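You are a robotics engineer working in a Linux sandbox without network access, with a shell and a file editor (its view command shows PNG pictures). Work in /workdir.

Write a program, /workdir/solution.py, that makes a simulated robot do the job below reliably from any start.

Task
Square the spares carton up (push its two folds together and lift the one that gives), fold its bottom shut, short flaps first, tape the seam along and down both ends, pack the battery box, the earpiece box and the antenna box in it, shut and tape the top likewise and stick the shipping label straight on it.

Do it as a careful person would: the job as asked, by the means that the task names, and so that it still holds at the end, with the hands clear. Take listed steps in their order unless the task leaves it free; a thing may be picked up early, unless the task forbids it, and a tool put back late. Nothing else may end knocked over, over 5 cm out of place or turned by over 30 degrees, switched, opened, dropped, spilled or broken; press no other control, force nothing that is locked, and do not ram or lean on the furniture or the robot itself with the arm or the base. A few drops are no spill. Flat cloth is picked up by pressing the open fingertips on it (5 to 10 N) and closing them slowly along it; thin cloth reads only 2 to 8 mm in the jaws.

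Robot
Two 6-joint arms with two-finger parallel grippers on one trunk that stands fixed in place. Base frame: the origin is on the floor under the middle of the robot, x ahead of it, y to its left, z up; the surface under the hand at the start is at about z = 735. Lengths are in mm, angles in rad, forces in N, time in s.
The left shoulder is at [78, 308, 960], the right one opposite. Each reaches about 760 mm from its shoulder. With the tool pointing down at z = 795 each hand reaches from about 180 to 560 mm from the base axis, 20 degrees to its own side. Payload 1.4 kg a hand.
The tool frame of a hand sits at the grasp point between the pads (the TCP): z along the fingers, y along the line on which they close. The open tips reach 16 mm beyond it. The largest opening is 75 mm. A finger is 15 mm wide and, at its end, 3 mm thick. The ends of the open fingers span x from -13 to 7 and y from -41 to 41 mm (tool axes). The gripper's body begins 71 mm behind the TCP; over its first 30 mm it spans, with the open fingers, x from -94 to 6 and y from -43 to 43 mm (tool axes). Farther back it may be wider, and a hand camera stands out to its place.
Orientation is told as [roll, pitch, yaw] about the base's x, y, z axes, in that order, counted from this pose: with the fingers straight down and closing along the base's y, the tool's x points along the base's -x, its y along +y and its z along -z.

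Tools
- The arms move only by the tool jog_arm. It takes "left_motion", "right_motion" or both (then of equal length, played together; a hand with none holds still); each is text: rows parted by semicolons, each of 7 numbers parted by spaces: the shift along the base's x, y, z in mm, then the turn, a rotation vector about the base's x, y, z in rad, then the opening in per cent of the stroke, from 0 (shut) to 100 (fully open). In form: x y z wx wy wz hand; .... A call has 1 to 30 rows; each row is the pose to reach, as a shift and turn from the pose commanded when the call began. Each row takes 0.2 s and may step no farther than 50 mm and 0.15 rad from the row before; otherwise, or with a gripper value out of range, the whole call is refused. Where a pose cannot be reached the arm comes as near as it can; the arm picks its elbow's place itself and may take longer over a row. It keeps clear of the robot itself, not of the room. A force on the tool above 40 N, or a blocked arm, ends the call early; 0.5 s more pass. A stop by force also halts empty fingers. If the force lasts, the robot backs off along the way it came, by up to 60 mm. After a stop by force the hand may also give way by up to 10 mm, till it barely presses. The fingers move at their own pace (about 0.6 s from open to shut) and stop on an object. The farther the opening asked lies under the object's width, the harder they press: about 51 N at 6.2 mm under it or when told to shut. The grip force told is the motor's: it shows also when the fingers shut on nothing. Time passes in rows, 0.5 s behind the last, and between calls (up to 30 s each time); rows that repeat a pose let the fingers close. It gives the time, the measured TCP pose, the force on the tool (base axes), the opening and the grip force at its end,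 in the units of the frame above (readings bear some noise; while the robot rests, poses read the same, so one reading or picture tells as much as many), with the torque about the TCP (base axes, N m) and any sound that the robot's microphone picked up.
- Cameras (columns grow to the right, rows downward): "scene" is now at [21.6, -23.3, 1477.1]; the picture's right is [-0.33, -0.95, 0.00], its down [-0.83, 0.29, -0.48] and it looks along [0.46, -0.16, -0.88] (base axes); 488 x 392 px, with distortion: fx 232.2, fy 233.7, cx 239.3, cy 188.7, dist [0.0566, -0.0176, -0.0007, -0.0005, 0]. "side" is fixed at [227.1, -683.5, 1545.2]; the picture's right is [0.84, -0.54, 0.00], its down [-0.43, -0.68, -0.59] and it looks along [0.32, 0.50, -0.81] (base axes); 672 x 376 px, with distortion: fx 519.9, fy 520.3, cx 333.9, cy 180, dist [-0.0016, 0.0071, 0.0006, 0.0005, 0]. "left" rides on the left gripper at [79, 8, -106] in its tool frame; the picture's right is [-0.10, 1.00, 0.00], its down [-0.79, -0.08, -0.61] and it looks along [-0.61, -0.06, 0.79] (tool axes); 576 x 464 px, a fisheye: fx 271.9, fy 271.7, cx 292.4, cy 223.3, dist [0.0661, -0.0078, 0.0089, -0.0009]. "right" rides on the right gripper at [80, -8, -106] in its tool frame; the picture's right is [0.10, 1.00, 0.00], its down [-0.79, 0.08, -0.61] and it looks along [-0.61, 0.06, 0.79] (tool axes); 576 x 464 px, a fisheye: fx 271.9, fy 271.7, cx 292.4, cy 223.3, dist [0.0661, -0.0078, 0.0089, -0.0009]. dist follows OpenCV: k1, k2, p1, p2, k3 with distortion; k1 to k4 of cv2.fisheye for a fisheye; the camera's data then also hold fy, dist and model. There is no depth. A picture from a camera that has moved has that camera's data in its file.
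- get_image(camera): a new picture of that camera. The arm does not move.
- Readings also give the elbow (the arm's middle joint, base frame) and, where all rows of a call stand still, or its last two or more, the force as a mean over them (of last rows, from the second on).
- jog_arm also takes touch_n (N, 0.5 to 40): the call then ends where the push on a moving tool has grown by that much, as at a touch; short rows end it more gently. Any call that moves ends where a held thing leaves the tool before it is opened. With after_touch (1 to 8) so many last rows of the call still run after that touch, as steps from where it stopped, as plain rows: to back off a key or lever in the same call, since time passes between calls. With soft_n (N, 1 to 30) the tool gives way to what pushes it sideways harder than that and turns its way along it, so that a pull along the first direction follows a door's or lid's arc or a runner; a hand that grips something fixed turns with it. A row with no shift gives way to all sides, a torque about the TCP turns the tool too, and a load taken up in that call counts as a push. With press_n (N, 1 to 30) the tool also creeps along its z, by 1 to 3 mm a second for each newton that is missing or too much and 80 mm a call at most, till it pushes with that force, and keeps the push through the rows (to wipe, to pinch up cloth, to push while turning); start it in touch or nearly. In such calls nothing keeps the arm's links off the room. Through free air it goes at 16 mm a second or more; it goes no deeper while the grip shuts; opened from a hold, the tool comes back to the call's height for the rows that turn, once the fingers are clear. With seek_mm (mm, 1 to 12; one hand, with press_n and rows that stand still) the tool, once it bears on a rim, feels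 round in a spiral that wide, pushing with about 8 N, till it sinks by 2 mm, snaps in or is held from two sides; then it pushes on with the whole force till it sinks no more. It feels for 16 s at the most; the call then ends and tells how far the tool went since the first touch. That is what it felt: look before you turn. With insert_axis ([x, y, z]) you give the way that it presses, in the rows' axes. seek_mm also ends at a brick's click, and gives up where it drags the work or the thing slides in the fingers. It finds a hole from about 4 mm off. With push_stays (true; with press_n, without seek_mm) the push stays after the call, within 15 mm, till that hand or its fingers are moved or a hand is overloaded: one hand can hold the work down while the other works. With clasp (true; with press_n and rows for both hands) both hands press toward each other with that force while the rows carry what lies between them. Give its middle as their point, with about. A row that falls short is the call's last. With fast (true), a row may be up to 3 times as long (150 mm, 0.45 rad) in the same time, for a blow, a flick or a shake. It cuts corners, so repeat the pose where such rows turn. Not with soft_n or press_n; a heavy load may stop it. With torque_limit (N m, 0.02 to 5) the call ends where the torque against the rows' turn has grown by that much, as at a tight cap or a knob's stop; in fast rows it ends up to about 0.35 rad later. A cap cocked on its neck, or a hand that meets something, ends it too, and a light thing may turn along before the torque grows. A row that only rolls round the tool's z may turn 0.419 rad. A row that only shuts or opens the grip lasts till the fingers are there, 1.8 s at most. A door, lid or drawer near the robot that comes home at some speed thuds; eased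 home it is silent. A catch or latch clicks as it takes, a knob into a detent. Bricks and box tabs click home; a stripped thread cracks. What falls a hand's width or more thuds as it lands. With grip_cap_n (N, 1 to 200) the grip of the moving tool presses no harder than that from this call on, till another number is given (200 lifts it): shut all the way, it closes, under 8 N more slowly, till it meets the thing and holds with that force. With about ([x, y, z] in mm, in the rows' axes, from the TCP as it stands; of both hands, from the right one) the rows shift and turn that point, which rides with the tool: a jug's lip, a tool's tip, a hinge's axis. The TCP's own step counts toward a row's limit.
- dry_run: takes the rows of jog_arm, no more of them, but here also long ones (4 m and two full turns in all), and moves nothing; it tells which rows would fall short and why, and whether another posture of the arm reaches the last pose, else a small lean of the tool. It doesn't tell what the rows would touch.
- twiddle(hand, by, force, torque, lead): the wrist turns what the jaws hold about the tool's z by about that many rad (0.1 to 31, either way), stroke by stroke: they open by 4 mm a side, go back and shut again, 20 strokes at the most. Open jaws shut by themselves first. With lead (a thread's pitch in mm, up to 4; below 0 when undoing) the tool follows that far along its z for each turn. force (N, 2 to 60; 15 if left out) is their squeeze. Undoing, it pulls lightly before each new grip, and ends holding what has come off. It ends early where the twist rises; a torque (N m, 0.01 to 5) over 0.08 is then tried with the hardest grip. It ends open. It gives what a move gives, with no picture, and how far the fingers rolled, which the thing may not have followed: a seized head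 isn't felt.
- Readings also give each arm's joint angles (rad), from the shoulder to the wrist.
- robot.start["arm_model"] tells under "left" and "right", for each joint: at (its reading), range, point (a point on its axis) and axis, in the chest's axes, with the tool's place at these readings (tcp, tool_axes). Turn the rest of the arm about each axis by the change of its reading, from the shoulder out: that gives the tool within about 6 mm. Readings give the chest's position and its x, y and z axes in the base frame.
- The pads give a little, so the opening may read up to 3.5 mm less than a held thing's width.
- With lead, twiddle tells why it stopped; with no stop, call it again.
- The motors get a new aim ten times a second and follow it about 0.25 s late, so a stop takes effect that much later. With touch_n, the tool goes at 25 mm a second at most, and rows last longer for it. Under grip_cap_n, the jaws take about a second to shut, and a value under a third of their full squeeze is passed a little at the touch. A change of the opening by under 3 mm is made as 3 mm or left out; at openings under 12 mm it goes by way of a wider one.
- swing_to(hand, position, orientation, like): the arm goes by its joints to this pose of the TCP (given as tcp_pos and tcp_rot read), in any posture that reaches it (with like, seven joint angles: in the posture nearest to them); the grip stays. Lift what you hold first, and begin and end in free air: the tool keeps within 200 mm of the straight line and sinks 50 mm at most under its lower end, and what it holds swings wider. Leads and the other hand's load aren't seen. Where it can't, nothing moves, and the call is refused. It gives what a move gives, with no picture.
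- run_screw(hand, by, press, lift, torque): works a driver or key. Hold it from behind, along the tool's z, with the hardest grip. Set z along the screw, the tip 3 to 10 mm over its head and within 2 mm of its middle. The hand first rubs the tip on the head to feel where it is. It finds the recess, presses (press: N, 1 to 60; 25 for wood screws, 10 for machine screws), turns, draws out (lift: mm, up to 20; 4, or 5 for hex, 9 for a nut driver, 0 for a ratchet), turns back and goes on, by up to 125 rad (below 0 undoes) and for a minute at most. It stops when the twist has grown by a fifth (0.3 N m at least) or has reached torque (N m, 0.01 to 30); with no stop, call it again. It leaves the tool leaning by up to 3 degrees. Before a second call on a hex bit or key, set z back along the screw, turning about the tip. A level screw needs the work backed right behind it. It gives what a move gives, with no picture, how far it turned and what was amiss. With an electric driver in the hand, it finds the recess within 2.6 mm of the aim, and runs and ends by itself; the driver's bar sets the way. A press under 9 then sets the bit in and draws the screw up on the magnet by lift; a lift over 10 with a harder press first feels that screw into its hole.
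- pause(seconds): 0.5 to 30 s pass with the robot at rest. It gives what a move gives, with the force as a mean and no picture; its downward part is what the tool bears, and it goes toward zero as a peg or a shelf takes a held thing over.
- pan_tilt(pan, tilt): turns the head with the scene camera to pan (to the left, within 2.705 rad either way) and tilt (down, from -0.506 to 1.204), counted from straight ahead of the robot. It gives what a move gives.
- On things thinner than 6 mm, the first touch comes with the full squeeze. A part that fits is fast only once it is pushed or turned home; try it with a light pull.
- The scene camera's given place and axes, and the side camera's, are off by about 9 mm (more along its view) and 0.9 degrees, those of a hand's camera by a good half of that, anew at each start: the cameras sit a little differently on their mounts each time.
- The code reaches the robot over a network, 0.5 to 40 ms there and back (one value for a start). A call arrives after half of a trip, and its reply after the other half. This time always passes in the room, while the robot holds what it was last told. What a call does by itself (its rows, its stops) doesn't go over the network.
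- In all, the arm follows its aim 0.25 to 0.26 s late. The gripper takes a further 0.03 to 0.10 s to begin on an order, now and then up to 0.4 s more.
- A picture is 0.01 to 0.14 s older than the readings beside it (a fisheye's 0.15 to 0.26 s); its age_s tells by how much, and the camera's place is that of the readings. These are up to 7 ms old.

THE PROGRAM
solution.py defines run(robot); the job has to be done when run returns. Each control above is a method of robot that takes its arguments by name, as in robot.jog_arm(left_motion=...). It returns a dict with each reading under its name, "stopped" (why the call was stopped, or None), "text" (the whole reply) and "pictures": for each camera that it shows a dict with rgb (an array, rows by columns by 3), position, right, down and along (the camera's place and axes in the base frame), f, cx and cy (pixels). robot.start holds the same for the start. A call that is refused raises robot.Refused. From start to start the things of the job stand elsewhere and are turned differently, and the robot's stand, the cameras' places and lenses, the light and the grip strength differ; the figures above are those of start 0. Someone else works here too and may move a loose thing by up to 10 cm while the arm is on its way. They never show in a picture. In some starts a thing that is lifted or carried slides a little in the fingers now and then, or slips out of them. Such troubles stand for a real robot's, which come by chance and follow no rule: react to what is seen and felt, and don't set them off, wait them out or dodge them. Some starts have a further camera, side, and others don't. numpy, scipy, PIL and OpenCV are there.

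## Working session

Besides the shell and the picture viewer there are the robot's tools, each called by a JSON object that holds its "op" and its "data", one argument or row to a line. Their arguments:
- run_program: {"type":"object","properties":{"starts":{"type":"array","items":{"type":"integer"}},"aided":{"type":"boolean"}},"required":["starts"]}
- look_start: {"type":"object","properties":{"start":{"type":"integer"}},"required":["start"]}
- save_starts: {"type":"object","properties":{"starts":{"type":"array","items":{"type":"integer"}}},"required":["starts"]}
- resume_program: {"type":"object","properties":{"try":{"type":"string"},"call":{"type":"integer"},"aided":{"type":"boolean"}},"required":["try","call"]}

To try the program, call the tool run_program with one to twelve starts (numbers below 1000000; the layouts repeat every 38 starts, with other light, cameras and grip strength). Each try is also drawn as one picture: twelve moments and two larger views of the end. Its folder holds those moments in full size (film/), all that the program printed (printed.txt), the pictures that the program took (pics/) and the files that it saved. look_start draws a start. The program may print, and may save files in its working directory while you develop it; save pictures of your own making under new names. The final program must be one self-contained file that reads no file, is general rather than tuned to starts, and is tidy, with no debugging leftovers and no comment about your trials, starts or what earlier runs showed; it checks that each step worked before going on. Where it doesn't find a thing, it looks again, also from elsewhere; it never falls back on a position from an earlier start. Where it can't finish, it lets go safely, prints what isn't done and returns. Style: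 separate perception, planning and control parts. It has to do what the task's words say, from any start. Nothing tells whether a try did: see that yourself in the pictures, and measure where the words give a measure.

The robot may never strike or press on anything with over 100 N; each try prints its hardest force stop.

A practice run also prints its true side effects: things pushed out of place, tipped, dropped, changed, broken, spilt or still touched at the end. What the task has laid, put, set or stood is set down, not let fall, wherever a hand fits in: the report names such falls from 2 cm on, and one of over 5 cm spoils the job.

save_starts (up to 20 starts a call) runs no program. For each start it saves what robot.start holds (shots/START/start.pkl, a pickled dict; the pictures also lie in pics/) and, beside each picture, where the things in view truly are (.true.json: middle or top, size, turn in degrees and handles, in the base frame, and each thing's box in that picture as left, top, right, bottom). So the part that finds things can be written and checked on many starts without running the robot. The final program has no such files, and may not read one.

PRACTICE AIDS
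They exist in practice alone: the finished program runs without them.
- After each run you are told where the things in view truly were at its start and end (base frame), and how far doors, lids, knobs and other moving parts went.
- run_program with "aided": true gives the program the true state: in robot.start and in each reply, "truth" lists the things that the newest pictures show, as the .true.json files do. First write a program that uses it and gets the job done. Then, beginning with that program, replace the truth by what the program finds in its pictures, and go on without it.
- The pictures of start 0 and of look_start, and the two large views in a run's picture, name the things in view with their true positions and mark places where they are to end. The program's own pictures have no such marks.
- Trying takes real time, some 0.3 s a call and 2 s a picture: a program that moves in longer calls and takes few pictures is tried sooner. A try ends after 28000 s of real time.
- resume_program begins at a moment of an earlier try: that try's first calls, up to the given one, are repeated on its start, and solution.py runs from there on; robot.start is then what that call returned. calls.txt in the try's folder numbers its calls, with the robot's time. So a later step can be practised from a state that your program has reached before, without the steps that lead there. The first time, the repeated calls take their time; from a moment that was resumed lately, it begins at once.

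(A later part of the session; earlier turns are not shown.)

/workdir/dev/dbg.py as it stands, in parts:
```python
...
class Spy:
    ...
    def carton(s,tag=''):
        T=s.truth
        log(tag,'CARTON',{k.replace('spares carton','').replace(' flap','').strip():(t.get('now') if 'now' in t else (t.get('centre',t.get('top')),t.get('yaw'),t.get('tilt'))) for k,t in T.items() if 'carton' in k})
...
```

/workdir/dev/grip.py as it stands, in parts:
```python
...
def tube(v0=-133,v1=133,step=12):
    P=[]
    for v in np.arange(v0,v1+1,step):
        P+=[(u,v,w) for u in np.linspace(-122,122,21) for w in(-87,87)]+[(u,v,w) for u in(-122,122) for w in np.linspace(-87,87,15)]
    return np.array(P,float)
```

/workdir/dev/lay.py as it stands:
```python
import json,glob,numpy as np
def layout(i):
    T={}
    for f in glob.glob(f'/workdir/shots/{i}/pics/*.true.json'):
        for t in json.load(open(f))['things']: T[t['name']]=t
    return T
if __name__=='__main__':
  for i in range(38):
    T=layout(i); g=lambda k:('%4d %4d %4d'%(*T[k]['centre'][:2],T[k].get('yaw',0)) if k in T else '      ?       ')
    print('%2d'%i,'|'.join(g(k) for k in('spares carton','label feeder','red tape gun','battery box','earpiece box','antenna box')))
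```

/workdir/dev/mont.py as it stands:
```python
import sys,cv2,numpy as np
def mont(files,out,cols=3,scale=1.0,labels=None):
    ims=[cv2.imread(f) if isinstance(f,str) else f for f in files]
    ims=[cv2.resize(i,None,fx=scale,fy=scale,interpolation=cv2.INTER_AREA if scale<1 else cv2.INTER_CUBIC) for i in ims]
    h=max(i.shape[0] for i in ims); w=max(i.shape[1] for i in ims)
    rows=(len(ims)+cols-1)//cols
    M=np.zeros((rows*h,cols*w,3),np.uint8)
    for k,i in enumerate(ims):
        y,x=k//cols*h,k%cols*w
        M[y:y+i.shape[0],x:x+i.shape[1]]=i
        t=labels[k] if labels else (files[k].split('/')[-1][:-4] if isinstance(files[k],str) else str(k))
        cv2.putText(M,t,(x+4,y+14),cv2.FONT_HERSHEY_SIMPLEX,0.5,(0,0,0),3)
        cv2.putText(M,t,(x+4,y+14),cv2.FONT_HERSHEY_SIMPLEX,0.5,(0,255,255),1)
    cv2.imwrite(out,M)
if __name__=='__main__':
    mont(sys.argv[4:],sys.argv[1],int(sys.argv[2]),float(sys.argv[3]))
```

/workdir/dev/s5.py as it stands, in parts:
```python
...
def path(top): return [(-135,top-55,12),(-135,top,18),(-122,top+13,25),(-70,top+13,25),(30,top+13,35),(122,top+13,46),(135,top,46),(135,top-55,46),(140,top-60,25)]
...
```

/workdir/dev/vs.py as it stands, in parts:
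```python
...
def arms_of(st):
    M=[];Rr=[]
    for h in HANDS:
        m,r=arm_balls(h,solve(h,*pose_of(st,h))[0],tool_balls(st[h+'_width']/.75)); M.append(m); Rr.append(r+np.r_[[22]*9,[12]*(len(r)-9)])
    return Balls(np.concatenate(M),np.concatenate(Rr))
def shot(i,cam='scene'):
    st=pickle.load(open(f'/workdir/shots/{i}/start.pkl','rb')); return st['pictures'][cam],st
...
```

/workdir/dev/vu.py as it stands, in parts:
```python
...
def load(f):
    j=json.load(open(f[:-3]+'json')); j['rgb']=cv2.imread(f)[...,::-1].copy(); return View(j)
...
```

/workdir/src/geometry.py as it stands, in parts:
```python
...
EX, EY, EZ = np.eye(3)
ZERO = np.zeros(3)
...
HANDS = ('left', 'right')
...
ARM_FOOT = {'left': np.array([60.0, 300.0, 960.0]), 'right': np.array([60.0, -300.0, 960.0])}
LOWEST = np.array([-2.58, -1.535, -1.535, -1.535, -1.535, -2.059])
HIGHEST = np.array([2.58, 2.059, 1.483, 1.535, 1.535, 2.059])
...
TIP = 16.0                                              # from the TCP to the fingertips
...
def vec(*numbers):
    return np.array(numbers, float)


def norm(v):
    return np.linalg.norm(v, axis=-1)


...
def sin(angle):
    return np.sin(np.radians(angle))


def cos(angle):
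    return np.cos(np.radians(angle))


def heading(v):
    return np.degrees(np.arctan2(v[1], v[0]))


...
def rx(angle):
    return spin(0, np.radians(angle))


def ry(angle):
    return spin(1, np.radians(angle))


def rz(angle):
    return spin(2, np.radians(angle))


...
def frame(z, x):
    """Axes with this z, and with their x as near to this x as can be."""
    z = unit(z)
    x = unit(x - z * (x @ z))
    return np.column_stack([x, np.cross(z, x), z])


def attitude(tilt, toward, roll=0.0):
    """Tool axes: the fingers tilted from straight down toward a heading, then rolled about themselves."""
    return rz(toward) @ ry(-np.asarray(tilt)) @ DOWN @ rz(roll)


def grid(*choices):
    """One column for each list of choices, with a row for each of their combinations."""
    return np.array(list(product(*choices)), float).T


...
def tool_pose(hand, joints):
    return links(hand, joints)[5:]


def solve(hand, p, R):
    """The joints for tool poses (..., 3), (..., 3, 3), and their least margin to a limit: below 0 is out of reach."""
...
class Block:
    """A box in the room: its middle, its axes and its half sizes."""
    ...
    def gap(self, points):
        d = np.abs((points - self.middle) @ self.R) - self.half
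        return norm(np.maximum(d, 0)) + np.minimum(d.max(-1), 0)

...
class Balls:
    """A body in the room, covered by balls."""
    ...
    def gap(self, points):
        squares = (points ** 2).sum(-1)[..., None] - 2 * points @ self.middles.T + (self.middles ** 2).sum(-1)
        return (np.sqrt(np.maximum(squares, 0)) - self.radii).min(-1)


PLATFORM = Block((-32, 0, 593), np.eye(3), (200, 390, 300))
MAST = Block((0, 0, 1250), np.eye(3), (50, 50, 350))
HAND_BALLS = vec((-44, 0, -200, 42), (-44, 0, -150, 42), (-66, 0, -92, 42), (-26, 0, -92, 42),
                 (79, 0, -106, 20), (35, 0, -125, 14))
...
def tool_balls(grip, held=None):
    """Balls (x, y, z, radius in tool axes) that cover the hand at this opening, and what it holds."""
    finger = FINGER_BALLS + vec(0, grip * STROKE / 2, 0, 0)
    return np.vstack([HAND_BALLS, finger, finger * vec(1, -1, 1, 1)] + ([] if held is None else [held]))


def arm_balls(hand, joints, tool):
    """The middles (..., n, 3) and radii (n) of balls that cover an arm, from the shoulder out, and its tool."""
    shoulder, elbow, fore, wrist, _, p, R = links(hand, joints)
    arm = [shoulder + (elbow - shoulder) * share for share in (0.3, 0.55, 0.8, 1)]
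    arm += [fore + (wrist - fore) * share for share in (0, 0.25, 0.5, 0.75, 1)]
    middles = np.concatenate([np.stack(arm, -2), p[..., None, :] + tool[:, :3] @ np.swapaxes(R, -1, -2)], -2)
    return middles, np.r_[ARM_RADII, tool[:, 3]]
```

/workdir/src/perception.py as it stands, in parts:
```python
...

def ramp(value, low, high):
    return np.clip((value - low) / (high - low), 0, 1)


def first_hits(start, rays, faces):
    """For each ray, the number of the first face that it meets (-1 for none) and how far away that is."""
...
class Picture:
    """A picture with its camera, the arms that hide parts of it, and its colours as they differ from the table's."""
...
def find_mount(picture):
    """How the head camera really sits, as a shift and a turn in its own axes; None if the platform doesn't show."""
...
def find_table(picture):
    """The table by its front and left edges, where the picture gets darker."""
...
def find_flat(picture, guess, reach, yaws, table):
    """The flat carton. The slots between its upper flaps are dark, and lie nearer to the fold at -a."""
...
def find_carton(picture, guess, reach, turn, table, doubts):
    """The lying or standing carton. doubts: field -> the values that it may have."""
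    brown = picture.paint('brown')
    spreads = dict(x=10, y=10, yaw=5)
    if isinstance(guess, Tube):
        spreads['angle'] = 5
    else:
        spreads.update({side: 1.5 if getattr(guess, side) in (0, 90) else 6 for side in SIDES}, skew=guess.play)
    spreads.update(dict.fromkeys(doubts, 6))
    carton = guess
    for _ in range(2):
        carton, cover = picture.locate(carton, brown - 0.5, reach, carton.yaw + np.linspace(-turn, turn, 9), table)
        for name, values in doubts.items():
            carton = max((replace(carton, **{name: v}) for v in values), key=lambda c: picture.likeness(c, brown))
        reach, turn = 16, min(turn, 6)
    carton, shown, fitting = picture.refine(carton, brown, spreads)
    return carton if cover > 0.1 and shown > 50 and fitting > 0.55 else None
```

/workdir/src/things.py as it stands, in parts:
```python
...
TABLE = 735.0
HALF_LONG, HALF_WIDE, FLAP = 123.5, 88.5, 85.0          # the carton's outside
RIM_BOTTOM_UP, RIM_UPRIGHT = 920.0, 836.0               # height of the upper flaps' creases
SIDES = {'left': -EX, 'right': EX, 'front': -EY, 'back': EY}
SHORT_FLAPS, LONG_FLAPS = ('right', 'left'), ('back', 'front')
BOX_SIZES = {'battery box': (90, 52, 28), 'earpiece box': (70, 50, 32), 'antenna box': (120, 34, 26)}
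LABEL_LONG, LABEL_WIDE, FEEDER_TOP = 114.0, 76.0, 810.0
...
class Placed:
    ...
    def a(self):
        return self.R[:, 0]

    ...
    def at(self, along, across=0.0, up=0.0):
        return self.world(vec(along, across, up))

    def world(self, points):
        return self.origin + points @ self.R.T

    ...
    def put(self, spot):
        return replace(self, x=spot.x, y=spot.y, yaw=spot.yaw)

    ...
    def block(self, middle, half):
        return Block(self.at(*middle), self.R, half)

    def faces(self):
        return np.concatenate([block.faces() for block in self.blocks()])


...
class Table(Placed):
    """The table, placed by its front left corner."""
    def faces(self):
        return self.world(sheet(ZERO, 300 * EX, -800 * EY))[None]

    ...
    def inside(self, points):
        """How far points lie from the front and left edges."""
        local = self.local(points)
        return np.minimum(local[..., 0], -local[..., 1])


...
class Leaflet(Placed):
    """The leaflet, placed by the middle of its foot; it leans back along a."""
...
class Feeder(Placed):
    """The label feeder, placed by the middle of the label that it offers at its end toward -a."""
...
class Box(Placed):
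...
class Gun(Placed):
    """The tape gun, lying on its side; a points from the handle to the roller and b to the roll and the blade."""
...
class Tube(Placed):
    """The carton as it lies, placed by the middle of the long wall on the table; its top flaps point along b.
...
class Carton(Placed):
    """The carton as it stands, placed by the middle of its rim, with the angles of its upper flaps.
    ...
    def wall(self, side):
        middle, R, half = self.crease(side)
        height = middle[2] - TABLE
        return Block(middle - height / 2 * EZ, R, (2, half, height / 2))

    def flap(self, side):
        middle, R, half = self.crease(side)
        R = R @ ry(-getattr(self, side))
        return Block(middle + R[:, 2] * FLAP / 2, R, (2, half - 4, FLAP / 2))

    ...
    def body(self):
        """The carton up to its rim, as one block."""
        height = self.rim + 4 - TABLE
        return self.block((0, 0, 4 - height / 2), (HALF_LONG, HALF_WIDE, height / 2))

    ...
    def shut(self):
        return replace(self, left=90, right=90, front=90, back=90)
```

```bash
cd /workdir/src; cat > planning.py <<'E'
from things import *

# ======================================================================================================================
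# Planning: ways for the arms
# ======================================================================================================================

SHUT_HAND = tool_balls(0)
TOWARD_MIDDLE = {'left': 1, 'right': -1}                # along the carton's a


@dataclass(frozen=True)
class Aim:
    """Where a hand is to be, its opening and the force that it is to exert there. What is left out stays."""
    p: np.ndarray = None
    R: np.ndarray = None
    grip: float = None
    push: np.ndarray = None

    def after(self, last):
        return replace(last, **{name: value for name, value in vars(self).items() if value is not None})


def tip_aim(tip, R, grip=None, push=None):
    return Aim(tip - TIP * R[:, 2], R, grip, push)


@dataclass(frozen=True)
class Way:
    """Poses for a hand, one after another, and how well they suit its arm: 1 is roomy, below 0 impossible."""
    hand: str
    score: float
    p: np.ndarray
    R: np.ndarray

    def aim(self, index, grip=None, push=None):
        return Aim(self.p[index], self.R[index], grip, push)

    def balls(self, tool, extra=0.0):
        middles, radii = arm_balls(self.hand, solve(self.hand, self.p, self.R)[0], tool)
        return Balls(middles, radii + extra)


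def clearance(hand, joints, tool, obstacles):
    """The least distance from an arm to the obstacles and to the robot itself."""
    middles, radii = arm_balls(hand, joints, tool)
    gaps = [(obstacle.gap(middles) - radii).min(-1) for obstacle in [*obstacles, MAST]]
    gaps.append((PLATFORM.gap(middles[..., 4:, :]) - radii[4:] - 5).min(-1))
    gaps.append((norm(middles[..., :3, None, :] - middles[..., None, 10:, :]) - 40 - radii[10:]).min((-1, -2)))
    gaps.append((norm(middles[..., 9:, :] - ARM_FOOT[hand]) - 60 - radii[9:]).min(-1))
    return np.min(gaps, 0)


def ease(hand, p, R, tool, obstacles):
    """The scores of n ways of m poses each (p: n, m, 3; R: n, m, 3, 3)."""
    joints, margin = solve(hand, p, R)
    score = np.minimum(margin.min(-1) / 0.4, 1.5)
    score[np.abs(np.diff(joints, axis=1)).max((1, 2), initial=0) > 1.6] = -1
    good = score > 0
    if good.any():
        room = np.minimum(clearance(hand, joints[good], tool, obstacles).min(-1) / 30, 1.5)
        score[good] = np.minimum(score[good], room) + 0.1 * np.maximum(score[good], room) * (room > 0)
    return score


def room_ease(hand, p, R, tool, obstacles):
    """The scores of the same ways by the room that these balls of the tool have, with no regard to the arm."""
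    middles = p[..., None, :] + tool[:, :3] @ np.swapaxes(R, -1, -2)
    return np.min([(obstacle.gap(middles) - tool[:, 3]).min((1, 2)) for obstacle in obstacles], 0) / 30


def best_way(hand, p, R, tool, obstacles, limit=np.inf, liking=0.0):
    """The best of n ways. limit caps their scores, and liking is added to them for the choice."""
    R = np.broadcast_to(R, p.shape + (3,))
    scores = np.minimum(ease(hand, p, R, tool, obstacles), limit)
    best = np.argmax(scores + liking * (scores > 0.1))
    return Way(hand, scores[best], p[best], R[best])


def tip_way(hand, tips, R, tool, obstacles, **options):
    return best_way(hand, tips - TIP * R[..., 2], R, tool, obstacles, **options)


def gliding_way(hand, p, R, obstacles, limit=np.inf):
    """Takes one of n poses at each of m stations (p: m, n, 3), so that the arm has room and the hand turns little."""
    stations, R = np.arange(len(p)), np.broadcast_to(R, p.shape + (3,))
    scores = ease(hand, p.reshape(-1, 1, 3), R.reshape(-1, 1, 3, 3), SHUT_HAND, obstacles).reshape(p.shape[:2])
    scores = np.minimum(scores, limit)
    kept = stations[:, None], np.argsort(-scores)[:, :250]
    scores, p, R = scores[kept], p[kept], R[kept]
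    rolls, costs = solve(hand, p, R)[0][..., 5], np.exp(np.minimum(-scores / 0.2, 12))
    total, came_from = costs[0], []
    for i in stations[1:]:
        turning = 3 - R[i - 1].reshape(-1, 9) @ R[i].reshape(-1, 9).T
        options = total[:, None] + 2 * turning + 9 * (np.abs(rolls[i - 1][:, None] - rolls[i]) > 1.5)
        came_from.append(options.argmin(0))
        total = options.min(0) + costs[i]
    picks = [total.argmin()]
    for before in reversed(came_from):
        picks.insert(0, before[picks[0]])
    return Way(hand, scores[stations, picks].min(), p[stations, picks], R[stations, picks])


def route(hand, start, goal, tool, obstacles, margin=25.0):
    """Joint angles along a short way that keeps clear, or None. Near its ends it may be as close as they are."""
    random, ends = np.random.default_rng(0), np.array([start, goal])
    end_gaps, end_places = clearance(hand, ends, tool, obstacles) - 3, tool_pose(hand, ends)[0]
    low, high = LOWEST + vec(0.1, 0.1, 0.6, 0.1, 0.2, 0.1), HIGHEST - vec(0.1, 0.1, 0.1, 0.1, 0.2, 0.1)

    def rate(ways, steps):
        share = np.linspace(0, 1, steps)[:, None]
        joints = (ways[:, :-1, None] * (1 - share) + ways[:, 1:, None] * share).reshape(len(ways), -1, 6)
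        places = tool_pose(hand, joints)[0]
        wanted = np.minimum(margin, (end_gaps + 0.25 * norm(places[..., None, :] - end_places)).min(-1))
        lack = np.maximum(wanted - clearance(hand, joints, tool, obstacles), 0).max(-1)
        return lack, (norm(np.diff(places, axis=1)) + 150 * norm(np.diff(joints, axis=1))).sum(-1) + 300 * lack

    way = np.linspace(start, goal, 5)
    lack = rate(way[None], 12)[0][0]
    if lack == 0:
        return ends
    for spread in (0.5, 0.5, 0.35, 0.25, 0.15, 0.1, 0.06, 0.6, 0.6, 0.4, 0.4, 0.25, 0.15, 0.1, 0.05):
        noise = 0.6 * random.normal(size=(99, 1, 6)) + 0.5 * random.normal(size=(99, 3, 6))
        ways = np.repeat(way[None], 100, 0)
        ways[1:, 1:-1] = np.clip(way[1:-1] + spread * noise * vec(0.6, 0.7, 0.7, 1, 1, 1), low, high)
        lacks, costs = rate(ways, 8)
        way, lack = ways[costs.argmin()], lacks[costs.argmin()]
        if lack < 2 and spread < 0.07:
            break
    return way if lack < 0.5 * margin else None


# ----------------------------------------------------------------------------------------------------------------------
# Moving things on the table


def lowered(obstacles, depth):
    """The obstacles, sunk a little so that fingertips may come down to the table."""
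    return [Block(o.middle - depth * EZ, o.R, o.half) if isinstance(o, Block) else o for o in obstacles]


def pressing_way(hand, points, obstacles):
    """A shut hand comes down on the first point, steeply enough to grip, passes the others and rises."""
    tips = np.vstack([points[0] + 35 * EZ, points, points[-1] + 35 * EZ])
    R = attitude(*grid(range(0, 41, 10), range(0, 360, 20), range(0, 360, 45)))
    return gliding_way(hand, tips[:, None] - TIP * R[..., 2], R, lowered(obstacles, 12))


def dragging_ways(thing, goal, points, obstacles):
    """Both hands bear on points of a thing (in its own axes) and take it to the goal."""
    ways = {}
    for hand in HANDS:
        passed = np.array([thing.toward(goal, share).world(points[hand]) for share in np.linspace(0, 1, 5)])
        ways[hand] = pressing_way(hand, passed, obstacles)
        obstacles = obstacles + [replace(ways[hand], p=ways[hand].p[1:-1:2], R=ways[hand].R[1:-1:2]).balls(SHUT_HAND, 20)]
    return ways


def flat_dragging_ways(flat, goal, obstacles):
    middle, leftward = vec(Tube.WALL / 2, 0, 11), EY @ flat.toward(goal, 0.5).R
    spread = leftward * min(150, 105 / max(abs(leftward[1]), 0.1))
    return dragging_ways(flat, goal, {'left': middle + spread, 'right': middle - spread}, obstacles)


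def shut_dragging_ways(carton, goal, obstacles):
    return dragging_ways(carton, goal, {'left': vec(-85, 45, 4), 'right': vec(70, -45, 4)}, obstacles)


def towing_way(carton, goal, obstacles):
    """The left hand pinches the upright back flap and takes the carton along by it."""
    along, tilt = grid((-85, -70, -55, -40), (45, 55, 65))
    held = np.c_[along, np.full_like(along, HALF_WIDE - 2), np.full_like(along, 66)]
    stations = [(carton.toward(goal, share), up) for share, up in ((0, 45), (0, 0), (0.5, 0), (1, 0), (1, 45))]
    p = np.stack([there.world(held) + up * EZ for there, up in stations], 1)
    R = np.stack([there.R @ attitude(tilt, 0) for there, _ in stations], 1)
    return best_way('left', p, R, tool_balls(60), obstacles, liking=-np.abs(along + 70) / 60 - np.abs(tilt - 55) / 30)


# ----------------------------------------------------------------------------------------------------------------------
# Squaring the carton up and standing it on its top flaps

RAISING = (  # the wall's angle, the push between the hands, how far the tip lags under the fold, the hand's lean
    (2, 28, 3, 0), (4, 28, 3, 0), (7, 28, 3, 0), (11, 28, 3, 0), (22, 14, 8, 0), (32, 8, 10, 0), (45, 5, 14, 0.1),
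    (60, 3, 18, 0.2), (75, 2, 20, 0.3), (90, 2, 20, 0.3))
OVERFOLDING = (100, 110, 120, 133)
TIPPING = (  # the tilt of the carton, that of the pinched flap, the share of the way, the height, the lifting force
    (0, -20, 0, 0, 0), (10, -12, 0.1, 0, 0.5), (25, -8, 0.35, 2, 0.5), (40, -6, 0.6, 5, 0.7), (55, -5, 0.85, 8, 1),
    (65, -4, 1, 8, 1), (65, -3, 1, 0, 0), (73, -2, 1, 0, 0), (81, -1, 1, 0, -0.3), (89, -1, 1, 0, -0.5))


def backing_aim(tube, out, up, lean=0.7, push=None):
    """The left fingertips at the fold that stays on the table; they slant so as to meet the lower layer."""
    return tip_aim(tube.at(-Tube.HALF_FLOOR - out, 0, up), frame(lean * tube.a - EZ, -tube.b), 0, push)


def raising_aim(tube, angle, out, lag, lean=0.0, push=None):
    """The right fingertips at the fold that rises; they stand so as to meet the upper layer."""
    tip = tube.at(Tube.HALF_FLOOR + Tube.WALL * cos(angle) + out, 0, 2 + Tube.WALL * sin(angle) - lag)
    fingers = (0.08 - 1.25 * lean) * tube.a + (0.05 + angle / 360) * tube.b - EZ
    return tip_aim(tip, frame(fingers, -tube.b), 0, push)


def overfolding_aim(tube, angle, force=0.0, down=0.0):
    """The right fingertips on the outside of the raised wall."""
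    along, outward = cos(angle) * tube.a + sin(angle) * EZ, sin(angle) * tube.a - cos(angle) * EZ
    tip = tube.at(Tube.HALF_FLOOR) + 150 * along + 4 * outward
    return tip_aim(tip, frame(0.3 * tube.b - 0.35 * tube.a - EZ, -tube.b), 0, -force * outward - down * EZ)


def way_through(hand, aims, tool, obstacles):
    return best_way(hand, np.array([[a.p for a in aims]]), np.array([[a.R for a in aims]]), tool, obstacles)


def squaring_ways(tube, obstacles):
    left = [backing_aim(tube, 25, 60), backing_aim(tube, 25, 2), backing_aim(tube, 3, 3, 1.5)]
    right = [raising_aim(tube, 0, 25, -60), raising_aim(tube, 0, 25, 0), raising_aim(tube, 45, 8, 14, 0.1),
             raising_aim(tube, 90, 10, 20, 0.3), overfolding_aim(tube, 133)]
    return [way_through(hand, aims, SHUT_HAND, lowered(obstacles, 20)) for hand, aims in zip(HANDS, (left, right))]


def tipping_frames(tube, goal):
    """For each row of TIPPING, the tube's lower far edge, about which it tips, and its axes."""
    start, end = tube.at(0, 133), vec(goal.x, goal.y, TABLE) - 89 * goal.b
    return [(start + (end - start) * share + up * EZ, tube.toward(goal, share).R @ rx(-tilt))
            for tilt, _, share, up, _ in TIPPING]


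def tipping_way(tube, goal, obstacles):
    """The left hand pinches the upper bottom flap: before it, on it, through TIPPING, and clear above it."""
    along, turn, roll = grid(range(-60, 41, 20), range(-60, 61, 10), (0, 180))
    held = rz(turn) @ frame(EY, -EX) @ rz(roll)
    hinge = np.c_[along, np.full_like(along, -181), np.full_like(along, 176)]
    frames = tipping_frames(tube, goal)
    p = [edge + (hinge + rx(row[1]) @ vec(0, -66, 0)) @ axes.T for (edge, axes), row in zip(frames, TIPPING)]
    R = [axes @ rx(row[1]) @ held for (_, axes), row in zip(frames, TIPPING)]
    on = frames[0][0] + (hinge - 66 * EY) @ tube.R.T
    p, R = np.stack([on - 50 * tube.b + 8 * EZ, on, *p, p[-1] + 55 * EZ], 1), np.stack([R[0], R[0], *R, R[-1]], 1)
    limit = room_ease('left', p[:, 1:2], R[:, 1:2], HAND_BALLS, replace(tube, angle=90).blocks()) + 0.3
    return best_way('left', p, R, tool_balls(10), obstacles, limit)


# ----------------------------------------------------------------------------------------------------------------------
# Folding flaps

SHORT_FOLD = vec(0, 0, 12, 25, 38, 50, 60, 75, 92, 110, 128, 145, 160)
LONG_FOLD = vec(0, 0, 10, 20, 32, 45, 57, 70, 82, 92)


def folding_way(hand, carton, side, angles, turned, choices, obstacles):
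    """Shut fingers lie across a flap's edge from inside and bear it down; then they turn and go on with their tips.

    choices: rows of the place along the crease, the first and last tilt, and the first and last heading from outward.
    """
    middle, axes, _ = carton.crease(side)
    outward, crease = axes[:, 0], axes[:, 1]
    place, tilt0, tilt1, off0, off1 = choices[:, :, None]
    R = attitude(tilt0 + (tilt1 - tilt0) * turned, heading(outward) + off0 + (off1 - off0) * turned)
    along, outside = (ry(-angles) @ EZ) @ axes.T, (ry(-angles) @ EX) @ axes.T
    slant = R[..., 2] @ crease
    over = np.clip((R[..., 2] * outside).sum(-1) / np.sqrt(1 - slant ** 2), 0, 1)[..., None]
    place = place + 23 * slant[:, :1] / np.sqrt(1 - slant[:, :1] ** 2)
    tips = middle + 2 * EZ + place[..., None] * crease + (FLAP - 23 * np.sqrt(1 - over ** 2)) * along + (23 * over + 6) * outside
    tips[:, 0] += 25 * EZ
    return tip_way(hand, tips, R, SHUT_HAND, obstacles)


def short_folding_way(carton, side, obstacles):
    place, tilt0, tilt1, off, kept = grid((-20, 0, 20), (58, 62, 66), (20, 30), range(-20, 21, 10), (0, 0.5, 1))
    deep = replace(carton, **{other: 115 for other in SHORT_FLAPS if getattr(carton, other) > 45})
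    return folding_way('right', carton, side, SHORT_FOLD, ramp(SHORT_FOLD, 56, 106),
                       np.array([place, tilt0, tilt1, off, off * kept]), obstacles + deep.blocks(without=[side]))


def long_folding_way(carton, side, obstacles):
    choices = grid((-85, -65, -45, -25), (66, 70, 74, 78), (30, 40, 50), (30, 40, 50, 60), (0, 0.5, 1))
    steep = np.tan(np.radians(choices[1])) * sin(choices[3]) > np.tan(np.radians(58))
    place, tilt0, tilt1, off, kept = choices[:, steep]
    sign = -SIDES[side][1]
    parts = lowered([carton.body()], 14) + ([carton.flap('front')] if side == 'back' else [])
    return folding_way('left', carton, side, LONG_FOLD, ramp(LONG_FOLD, 50, 90),
                       np.array([sign * place, tilt0, tilt1, sign * (90 - off), sign * (90 - off * kept)]), obstacles + parts)


# ----------------------------------------------------------------------------------------------------------------------
# Taping

ROLLER_RADIUS = 13.0
TAPING = (  # the roller's place along the seam and above the rim, and the gun's lean
    (175, -48, 12), (137, -48, 14), (137, 0, 18), (116, 22, 20), (50, 17, 35), (-30, 17, 38),
    (-85, 17, 42), (-150, 20, 42), (-150, -8, 43), (-150, -48, 44), (-137, -48, 31), (-180, 50, 35))
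FORWARD_GRASP, TAPING_GRASP = attitude(20, 0), attitude(18, 0, 180)     # tool axes in the gun's axes


def gun_balls(grasp):
    return np.c_[(Gun.BALLS[:, :3] - Gun.GRIP) @ grasp, Gun.BALLS[:, 3]]


def gun_way(gun, grasp, obstacles):
    """Over the gun's handle, and on it."""
    grip = gun.world(Gun.GRIP)
    return best_way('right', np.array([[grip + 70 * EZ, grip]]), gun.R @ grasp, tool_balls(60), lowered(obstacles, 20))


def roller_aim(carton, grasp, along, up, lean, across=0.0, push=None):
    """The gun stands on its roller, square to the seam, and leans by its handle toward the left end."""
    axes = carton.R @ np.column_stack([(sin(lean), 0, -cos(lean)), (cos(lean), 0, sin(lean)), -EY])
    return Aim(carton.at(along, across, up) + axes @ (Gun.GRIP - Gun.ROLLER), axes @ grasp, 0, push)


def taping_way(carton, obstacles, stations=TAPING):
    aims = [roller_aim(carton, TAPING_GRASP, *station) for station in stations]
    return way_through('right', aims, tool_balls(30, gun_balls(TAPING_GRASP)), obstacles)


def holding_way(carton, tips, R, grip, stations, obstacles, liking):
    """The left hand comes down on the carton's top, out of the way of the right arm at these stations."""
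    tips = carton.world(tips)[:, None] + vec(70, 35, 0)[:, None] * EZ
    p, R = tips - TIP * R[:, None, :, 2], np.repeat(R[:, None], 3, 1)
    middles, radii = arm_balls('left', solve('left', p[:, -1], R[:, -1])[0], tool_balls(grip))
    radii = radii + np.r_[[45] * 9, [25] * 2, [8] * (len(radii) - 11)]
    other = taping_way(carton, [], stations).balls(tool_balls(30, gun_balls(TAPING_GRASP)))
    limit = np.minimum((other.gap(middles) - radii).min(-1) / 30, room_ease('left', p, R, HAND_BALLS, [carton.body()])) + 0.5
    return best_way('left', p, R, tool_balls(grip), obstacles, limit, liking)


def seam_holding_way(carton, obstacles):
    """Open fingers hold one long flap each, while the tape is started."""
    along, tilt = grid((-78, -70), (55, 60, 65))
    return holding_way(carton, np.c_[along, 0 * along, 0 * along + 10], carton.R @ attitude(tilt, 0), 100, TAPING[:5],
                       obstacles, -np.abs(tilt - 60) / 20)


def side_holding_way(carton, obstacles):
    """Shut fingers bear on the back of the top, so that the carton stands the roller's push on its left end."""
    along, tilt, toward = grid((-45, -30, -10, 10, 40), (60, 70, 78), range(-120, -30, 10))
    return holding_way(carton, np.c_[along, 0 * along + 66, 0 * along + 10], attitude(tilt, toward), 0, TAPING[6:],
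                       obstacles, -np.abs(along + 30) / 200)


# ----------------------------------------------------------------------------------------------------------------------
# Turning the carton over

TALL_HALF = vec(HALF_LONG, HALF_WIDE, 92.5)             # with one end's flaps folded and the other's straight
CLASP = vec(0, -66, 72.5)                               # from its middle to the line that the fingertips clasp
ROLLING = (  # the roll, the share of the way, the shift along b, the height over the table, the downward push
    (0, 0, 0, 0, 0), (12, 0, 0, 0, 0), (25, 0, 0, 0, 0), (40, 0.2, 0, 3, 0), (56, 0.6, 0, 14, 0), (56, 1, -40, 10, 0),
    (57, 1, -35, 0, 0), (66, 1, -5, 0, 0), (78, 1, 5, 0, 0.5), (90, 1, 0, 0, 1.5), (90, 1, 0, 0, 4), (100, 1, 27, 0, 4),
    (110, 1, 54, 0, 4), (120, 1, 80, 0, 3), (135, 1, 112, 0, 1), (150, 1, 132, 0, 0), (165, 1, 142, 0, 0),
    (180, 1, 144, 0, 0.5))
HAND_CORNERS = np.c_[np.r_[grid((-94, -44, 6), (-43, 43), (-71, -101)).T, vec((99, 0, -106), (79, -25, -100), (79, 25, -100))],
                     np.zeros(15)]


def rolling_blocks(carton, goal):
    """The carton at each row of ROLLING."""
    start, end = carton.at(0, CLASP[1]) * vec(1, 1, 0), goal.at(0, -78) * vec(1, 1, 0)
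    blocks = []
    for roll, share, shift, up, _ in ROLLING:
        axes = carton.toward(goal, share).R @ rx(-roll)
        height = TABLE + up + np.abs(axes[2]) @ TALL_HALF
        clasped = start + (end - start) * share + shift * goal.b
        blocks.append(Block((clasped - axes @ CLASP) * vec(1, 1, 0) + height * EZ, axes, TALL_HALF))
    return blocks


def clasping_way(hand, blocks, obstacles):
    """Shut fingers press on an end wall with their flank, which grips, while the carton rolls between them."""
    inward = TOWARD_MIDDLE[hand] * EX
    pitch, reach, roll = grid(range(-90, 91, 6), (0.48, 0.53, 0.58, 0.63), (-20, -10, 0, 10, 20, 160, 170, 180, 190, 200))
    held = rx(pitch) @ attitude(np.degrees(np.arcsin(reach)), heading(inward), roll + 90)
    held = held[(np.abs(inward @ held)[:, 1] > 0.77) | (held[:, 2, 2] < -0.75)]
    R = np.stack([frame(EZ, block.R[:, 0]) @ held for block in blocks])
    p = np.array([block.middle + block.R @ (CLASP - 126 * inward) for block in blocks])[:, None] - 13 * R[..., 2]
    limit = [2 * room_ease(hand, p[i, :, None], R[i, :, None], HAND_CORNERS, [block]) for i, block in enumerate(blocks)]
    return gliding_way(hand, p, R, lowered(obstacles, 12), np.array(limit))


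# ----------------------------------------------------------------------------------------------------------------------
# Packing

GRASP_TILT, ENTRY_TILT, GRIP_HEIGHT = 33.0, 48.0, 11.0
GRIP_OFFSET = {'battery box': 30.0, 'earpiece box': 20.0, 'antenna box': 40.0}  # from a box's middle to the fingertips
LANES = {'battery box': -34.0, 'earpiece box': 34.0, 'antenna box': 0.0}        # across the carton


def box_grasps(box, shifts):
    """For each shift of the box, two ways round: the poses over it and on it, as (2 n, 2, 3) and (2 n, 2, 3, 3)."""
    yaws = box.yaw + np.tile((0, 180), len(shifts))
    tips = box.at(0, 0, GRIP_HEIGHT) + np.repeat(shifts, 2, 0) + GRIP_OFFSET[box.name] * rz(yaws)[:, :, 0]
    R = np.repeat(attitude(GRASP_TILT, yaws)[:, None], 2, 1)
    return tips[:, None] + vec(70, 0)[:, None] * EZ - TIP * R[..., 2], R


def grasping_way(box, obstacles):
    return best_way('left', *box_grasps(box, ZERO[None]), tool_balls(100), lowered(obstacles, 14))


def packing_aim(carton, along, across, z, grip=None, push=None):
    """The left fingertips in or over the open carton; the hand is steep inside it and tilts to reach high over it."""
    R = carton.R @ attitude(np.interp(z, (800, 965), (GRASP_TILT, ENTRY_TILT)), 0)
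    return tip_aim(carton.at(along, across, z - carton.rim), R, grip, push)


def packing_way(carton, obstacles):
    stations = ((55, 0, 965), (55, 0, 880), (55, 0, 800), (35, -34, 755), (35, 34, 755))
    return way_through('left', [packing_aim(carton, *s) for s in stations], tool_balls(60), lowered(obstacles, 14))


# ----------------------------------------------------------------------------------------------------------------------
# Labelling

LABEL_LANE, LABEL_GRIP = 43.0, -40.0                    # across the carton's top; the fingertips along the label
PEELING = (  # the fingertips along the label and above it, and the change of the hand's tilt
    (-85, 5, 0), (-60, -4, 0), (LABEL_GRIP, -4, 0), (-55, -1, -1), (-80, 4, -4), (-110, 11, -7), (-140, 26, -10),
    (-140, 96, -10))
LAYING = (  # the fingertips along the carton and above its rim, and the hand's tilt
    (-30, 110, 72), (-30, 65, 72), (-33, 50, 72), (-37, 35, 70), (-40, 22, 66), (LABEL_GRIP, 12, 62),
    (LABEL_GRIP, 16, 62), (-62, 21, 62), (-120, 36, 62))


def labelling_ways(feeder, carton, obstacles):
    """The ways through PEELING and LAYING for one hold on the label, with the jaws closing up and down."""
    ways = []
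    for tilt, askew, roll in product((70, 75, 80), (0, -12, 12, -24, 24, -36, 36), (90, -90)):
        along, up, change = np.transpose(PEELING)
        tips = feeder.world(np.c_[along, 0 * along, FEEDER_TOP - TABLE + up])[None]
        R = feeder.R @ attitude(tilt + change, askew, roll)
        peeling = tip_way('left', tips, R, tool_balls(30), obstacles + [carton.body()])
        along, up, tilts = np.transpose(LAYING)
        tips = carton.world(np.c_[along, 0 * along + LABEL_LANE, up])[None]
        laying = tip_way('left', tips, carton.R @ attitude(tilts, askew, roll), SHUT_HAND, obstacles + feeder.blocks())
        liking = min(peeling.score, laying.score, 0.5) - abs(askew) / 200 - (tilt - 70) / 100 + 0.01 * (roll > 0)
        ways.append((liking, peeling, laying))
    return max(ways, key=lambda way: way[0])[1:]


# ======================================================================================================================
# Planning: where on the table each step is done
# ======================================================================================================================

ENOUGH = 0.45


def choose(candidates, scores):
    """The first candidate whose scores are all good enough, or else the one whose worst score is best."""
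    best, best_score = None, -np.inf
    for candidate in candidates:
        score = ENOUGH
        for part in scores(candidate):
            score = min(score, part)
            if score <= best_score:
                break
        else:
            best, best_score = candidate, score
            if score >= ENOUGH:
                break
    return best, best_score


def around(thing, xs, ys, yaws, weight=5.0):
    """The thing with these shifts and turns, the least changed first."""
    changes = sorted(product(xs, ys, yaws), key=lambda change: norm(vec(*change) * vec(1, 1, weight)))
    return [replace(thing, x=thing.x + x, y=thing.y + y, yaw=thing.yaw + yaw) for x, y, yaw in changes]


def outline(faces):
    share = np.linspace(0, 1, 10, endpoint=False)[:, None, None, None]
    return (faces * (1 - share) + np.roll(faces, -1, 1) * share).reshape(-1, 3)


def room(things, blocks):
    """The least gap between these things and the blocks."""
    points = np.concatenate([outline(thing.faces()) for thing in things])
    return min((block.gap(points).min() for block in blocks), default=999.0)


@dataclass
class Layout:
    """The spots for the steps, chosen for the arms' reach and for the things that must stay where they are."""
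    table: Table
    fixed: list
    gun: Gun
    flat: Tube
    spots: dict = field(default_factory=dict)
    scores: dict = field(default_factory=dict)

    def __post_init__(self):
        self.settle('turned gun', [replace(self.gun, yaw=yaw) for yaw in np.arange(max(self.gun.yaw, 30), 75, 4)], self.gun_scores)
        self.fixed = self.fixed + self.gun.blocks()
        near = around(Tube(450, min(-95, self.table.y - 415), -90), range(-40, 121, 20), range(-100, 101, 25), (-10, 0, 10))
        self.settle('flat', [self.flat] * (abs(self.flat.yaw + 90) < 12) + near, self.flat_scores)
        self.settle('standing', around(Carton(450, -120, -57), range(-40, 101, 20), range(-120, 61, 30), (-10, -5, 0, 5)),
                    self.standing_scores)
        self.fixed = self.fixed + self.spots['turned gun'].blocks()
        for name, rim in (('bottom taping', RIM_BOTTOM_UP), ('top taping', RIM_UPRIGHT)):
            self.settle(name, around(Carton(490, -145, -41, rim), range(-80, 41, 20), range(-100, 61, 20), range(-20, 11, 5)),
                        self.taping_scores)
        self.settle('packing', around(Carton(430, -115, -60, RIM_UPRIGHT), range(-20, 121, 20), range(-120, 61, 30), (-12, -6, 0, 6, 12)),
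                    self.packing_scores)
        self.settle('rolling', around(Carton(460, -120, -56).shut(), range(-40, 81, 20), range(-120, 61, 30), (-10, -5, 0, 5)),
                    self.rolling_scores)

    def settle(self, name, candidates, scores):
        self.spots[name], self.scores[name] = choose(candidates, scores)

    @property
    def obstacles(self):
        return self.fixed + self.table.blocks()

    def gun_scores(self, turned):
        yield gun_way(turned, TAPING_GRASP, self.obstacles).score + 0.15
        yield gun_way(turned, FORWARD_GRASP, self.obstacles).score + 0.15

    def flat_scores(self, tube):
        yield (self.table.inside(np.array([tube.at(-150), tube.at(320)])).min() - 50) / 60
        yield room([tube, replace(tube, angle=135)], self.fixed) / 40
        yield from (way.score for way in squaring_ways(tube, self.obstacles))
        yield tipping_way(tube, Carton(max(450, self.table.x + 90), min(-120, tube.y + 30), -57), self.obstacles).score + 0.2

    def carton_scores(self, carton):
        yield (self.table.inside(carton.origin) - 55) / 70
        yield room([carton], self.fixed) / 50

    def short_flap_scores(self, carton):
        yield short_folding_way(replace(carton, right=85), 'left', self.obstacles).score + 0.15
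        yield short_folding_way(carton, 'right', self.obstacles).score + 0.15

    def standing_scores(self, carton):
        yield from self.carton_scores(carton)
        yield from self.short_flap_scores(carton)
        yield tipping_way(self.spots['flat'], carton, self.obstacles).score + 0.2
        yield towing_way(carton, carton, self.obstacles).score

    def taping_scores(self, carton):
        yield from self.carton_scores(carton)
        yield taping_way(carton, self.obstacles).score + 0.1
        yield seam_holding_way(carton, self.obstacles).score + 0.1
        yield side_holding_way(carton, self.obstacles).score + 0.1
        yield towing_way(carton, carton, self.obstacles).score + 0.1
        yield from (long_folding_way(carton, side, self.obstacles).score + 0.15 for side in LONG_FLAPS)

    def packing_scores(self, carton):
        yield from self.carton_scores(carton)
        yield (self.table.inside(carton.at(HALF_LONG, -165)) + 10) / 60
        yield packing_way(carton, self.obstacles).score + 0.1
        yield from self.short_flap_scores(carton)
        blocks = rolling_blocks(Carton(0, 0, 0).put(carton), carton)[5::3]
        yield room(blocks, self.fixed) / 50
        yield from (clasping_way(hand, blocks, self.obstacles).score + 0.2 for hand in HANDS)

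    def rolling_scores(self, carton):
        yield from self.carton_scores(carton)
        blocks = rolling_blocks(carton, self.spots['packing'])[:6]
        yield room(blocks, self.fixed) / 50
        yield from (clasping_way(hand, blocks[::2], self.obstacles).score + 0.2 for hand in HANDS)
        yield from (way.score + 0.2 for way in shut_dragging_ways(self.spots['bottom taping'], carton, self.obstacles).values())
E
python3 - <<'E'
s=open('/workdir/src/perception.py').read()
s=s.replace('''def ramp(value, low, high):
    return np.clip((value - low) / (high - low), 0, 1)


''','')
open('/workdir/src/perception.py','w').write(s)
s=open('/workdir/src/geometry.py').read()
s=s.replace('''def heading(v):''','''def ramp(value, low, high):
    return np.clip((value - low) / (high - low), 0, 1)


def heading(v):''')
open('/workdir/src/geometry.py','w').write(s)
E
cat > /workdir/dev/lays.py <<'E'
"""approximate full layouts of the 38 starts"""
from vs import *
from planning import *
def build():
    out={}
    for i in range(38):
        T=layout(i)
        if i+38<58: T={**layout(i+38),**T}
        tb=None
        for j in (i,i+38):
            if j<58 and tb is None:
                data,st=shot(j); A=arms_of(st); m=find_mount(Picture(data,A)); P=Picture(data,A,m); tb=find_table(P)
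        tb=Table(round(tb.x/50)*50,round((tb.y-20)/50)*50+20,0); g=lambda k,dy=0:(*T[k]['centre'][:2],T[k]['yaw']+dy)
        fl=find_flat(P,Tube(440,-170,-90),200,range(-180,0,6),tb)
        out[i]=dict(table=tb,leaflet=Leaflet(T['leaflet']['centre'][0]-96,T['leaflet']['centre'][1],T['leaflet']['yaw']+90) if 'leaflet' in T else Leaflet(tb.x+470,tb.y-497,0),
          feeder=Feeder(*g('shipping label',90)),gun=Gun(*g('red tape gun')) if 'red tape gun' in T else Gun(tb.x+214,tb.y-836,10),
          flat=Tube(*g('spares carton')) if 'spares carton' in T else fl or {0:Tube(500,-195,-90),1:Tube(500,-160,-118)}[i],boxes=[Box(*g(k),k) for k in BOX_SIZES])
    pickle.dump(out,open('/workdir/dev/lays.pkl','wb'))
def get(): return pickle.load(open('/workdir/dev/lays.pkl','rb'))
if __name__=='__main__': build()
E
cd /workdir; python3 dev/lays.py; cat > /tmp/t.py <<'E'
import sys,time; sys.path[:0]=['/workdir/dev']
from lays import *
L=get()
for i in map(int,sys.argv[1:]):
    l=L[i]; t0=time.time(); Y=Layout(l['table'],l['leaflet'].blocks()+l['feeder'].blocks(),l['gun'],l['flat'])
    print('%2d T%d,%d'%(i,l['table'].x,l['table'].y),*['%s%d,%d,%d%s'%(k[:2],s.x,s.y,s.yaw,'' if Y.scores[k]>=ENOUGH else '(%.2f)'%Y.scores[k]) for k,s in Y.spots.items()],'%.0fs'%(time.time()-t0),flush=True)
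E
timeout 500 python3 /tmp/t.py 14 27 3 18 4
```

```text
14 T250,320 tu464,-516,30 fl430,-95,-80 st450,-120,-57 bo490,-145,-41 to490,-145,-41 pa430,-115,-60 ro460,-120,-56 1s
27 T200,220 tu414,-616,30 fl410,-195,-80(0.07) st450,-120,-57(0.42) bo490,-145,-41 to490,-145,-41 pa430,-115,-60 ro460,-120,-56 8s
 3 T400,220 tu614,-616,30(-2.18) fl490,-170,-90 st490,-120,-57 bo490,-145,-41 to490,-145,-41 pa490,-55,-54 ro500,-120,-56 3s
18 T350,170 tu564,-666,30(-2.08) fl450,-245,-90 st450,-120,-57 bo490,-145,-41 to490,-145,-41 pa450,-85,-60 ro460,-120,-56 1s
 4 T250,370 tu467,-423,34 fl410,-20,-80(0.03) st450,-120,-57(0.32) bo490,-145,-41 to490,-145,-41 pa430,-115,-60 ro460,-120,-56 10s
```

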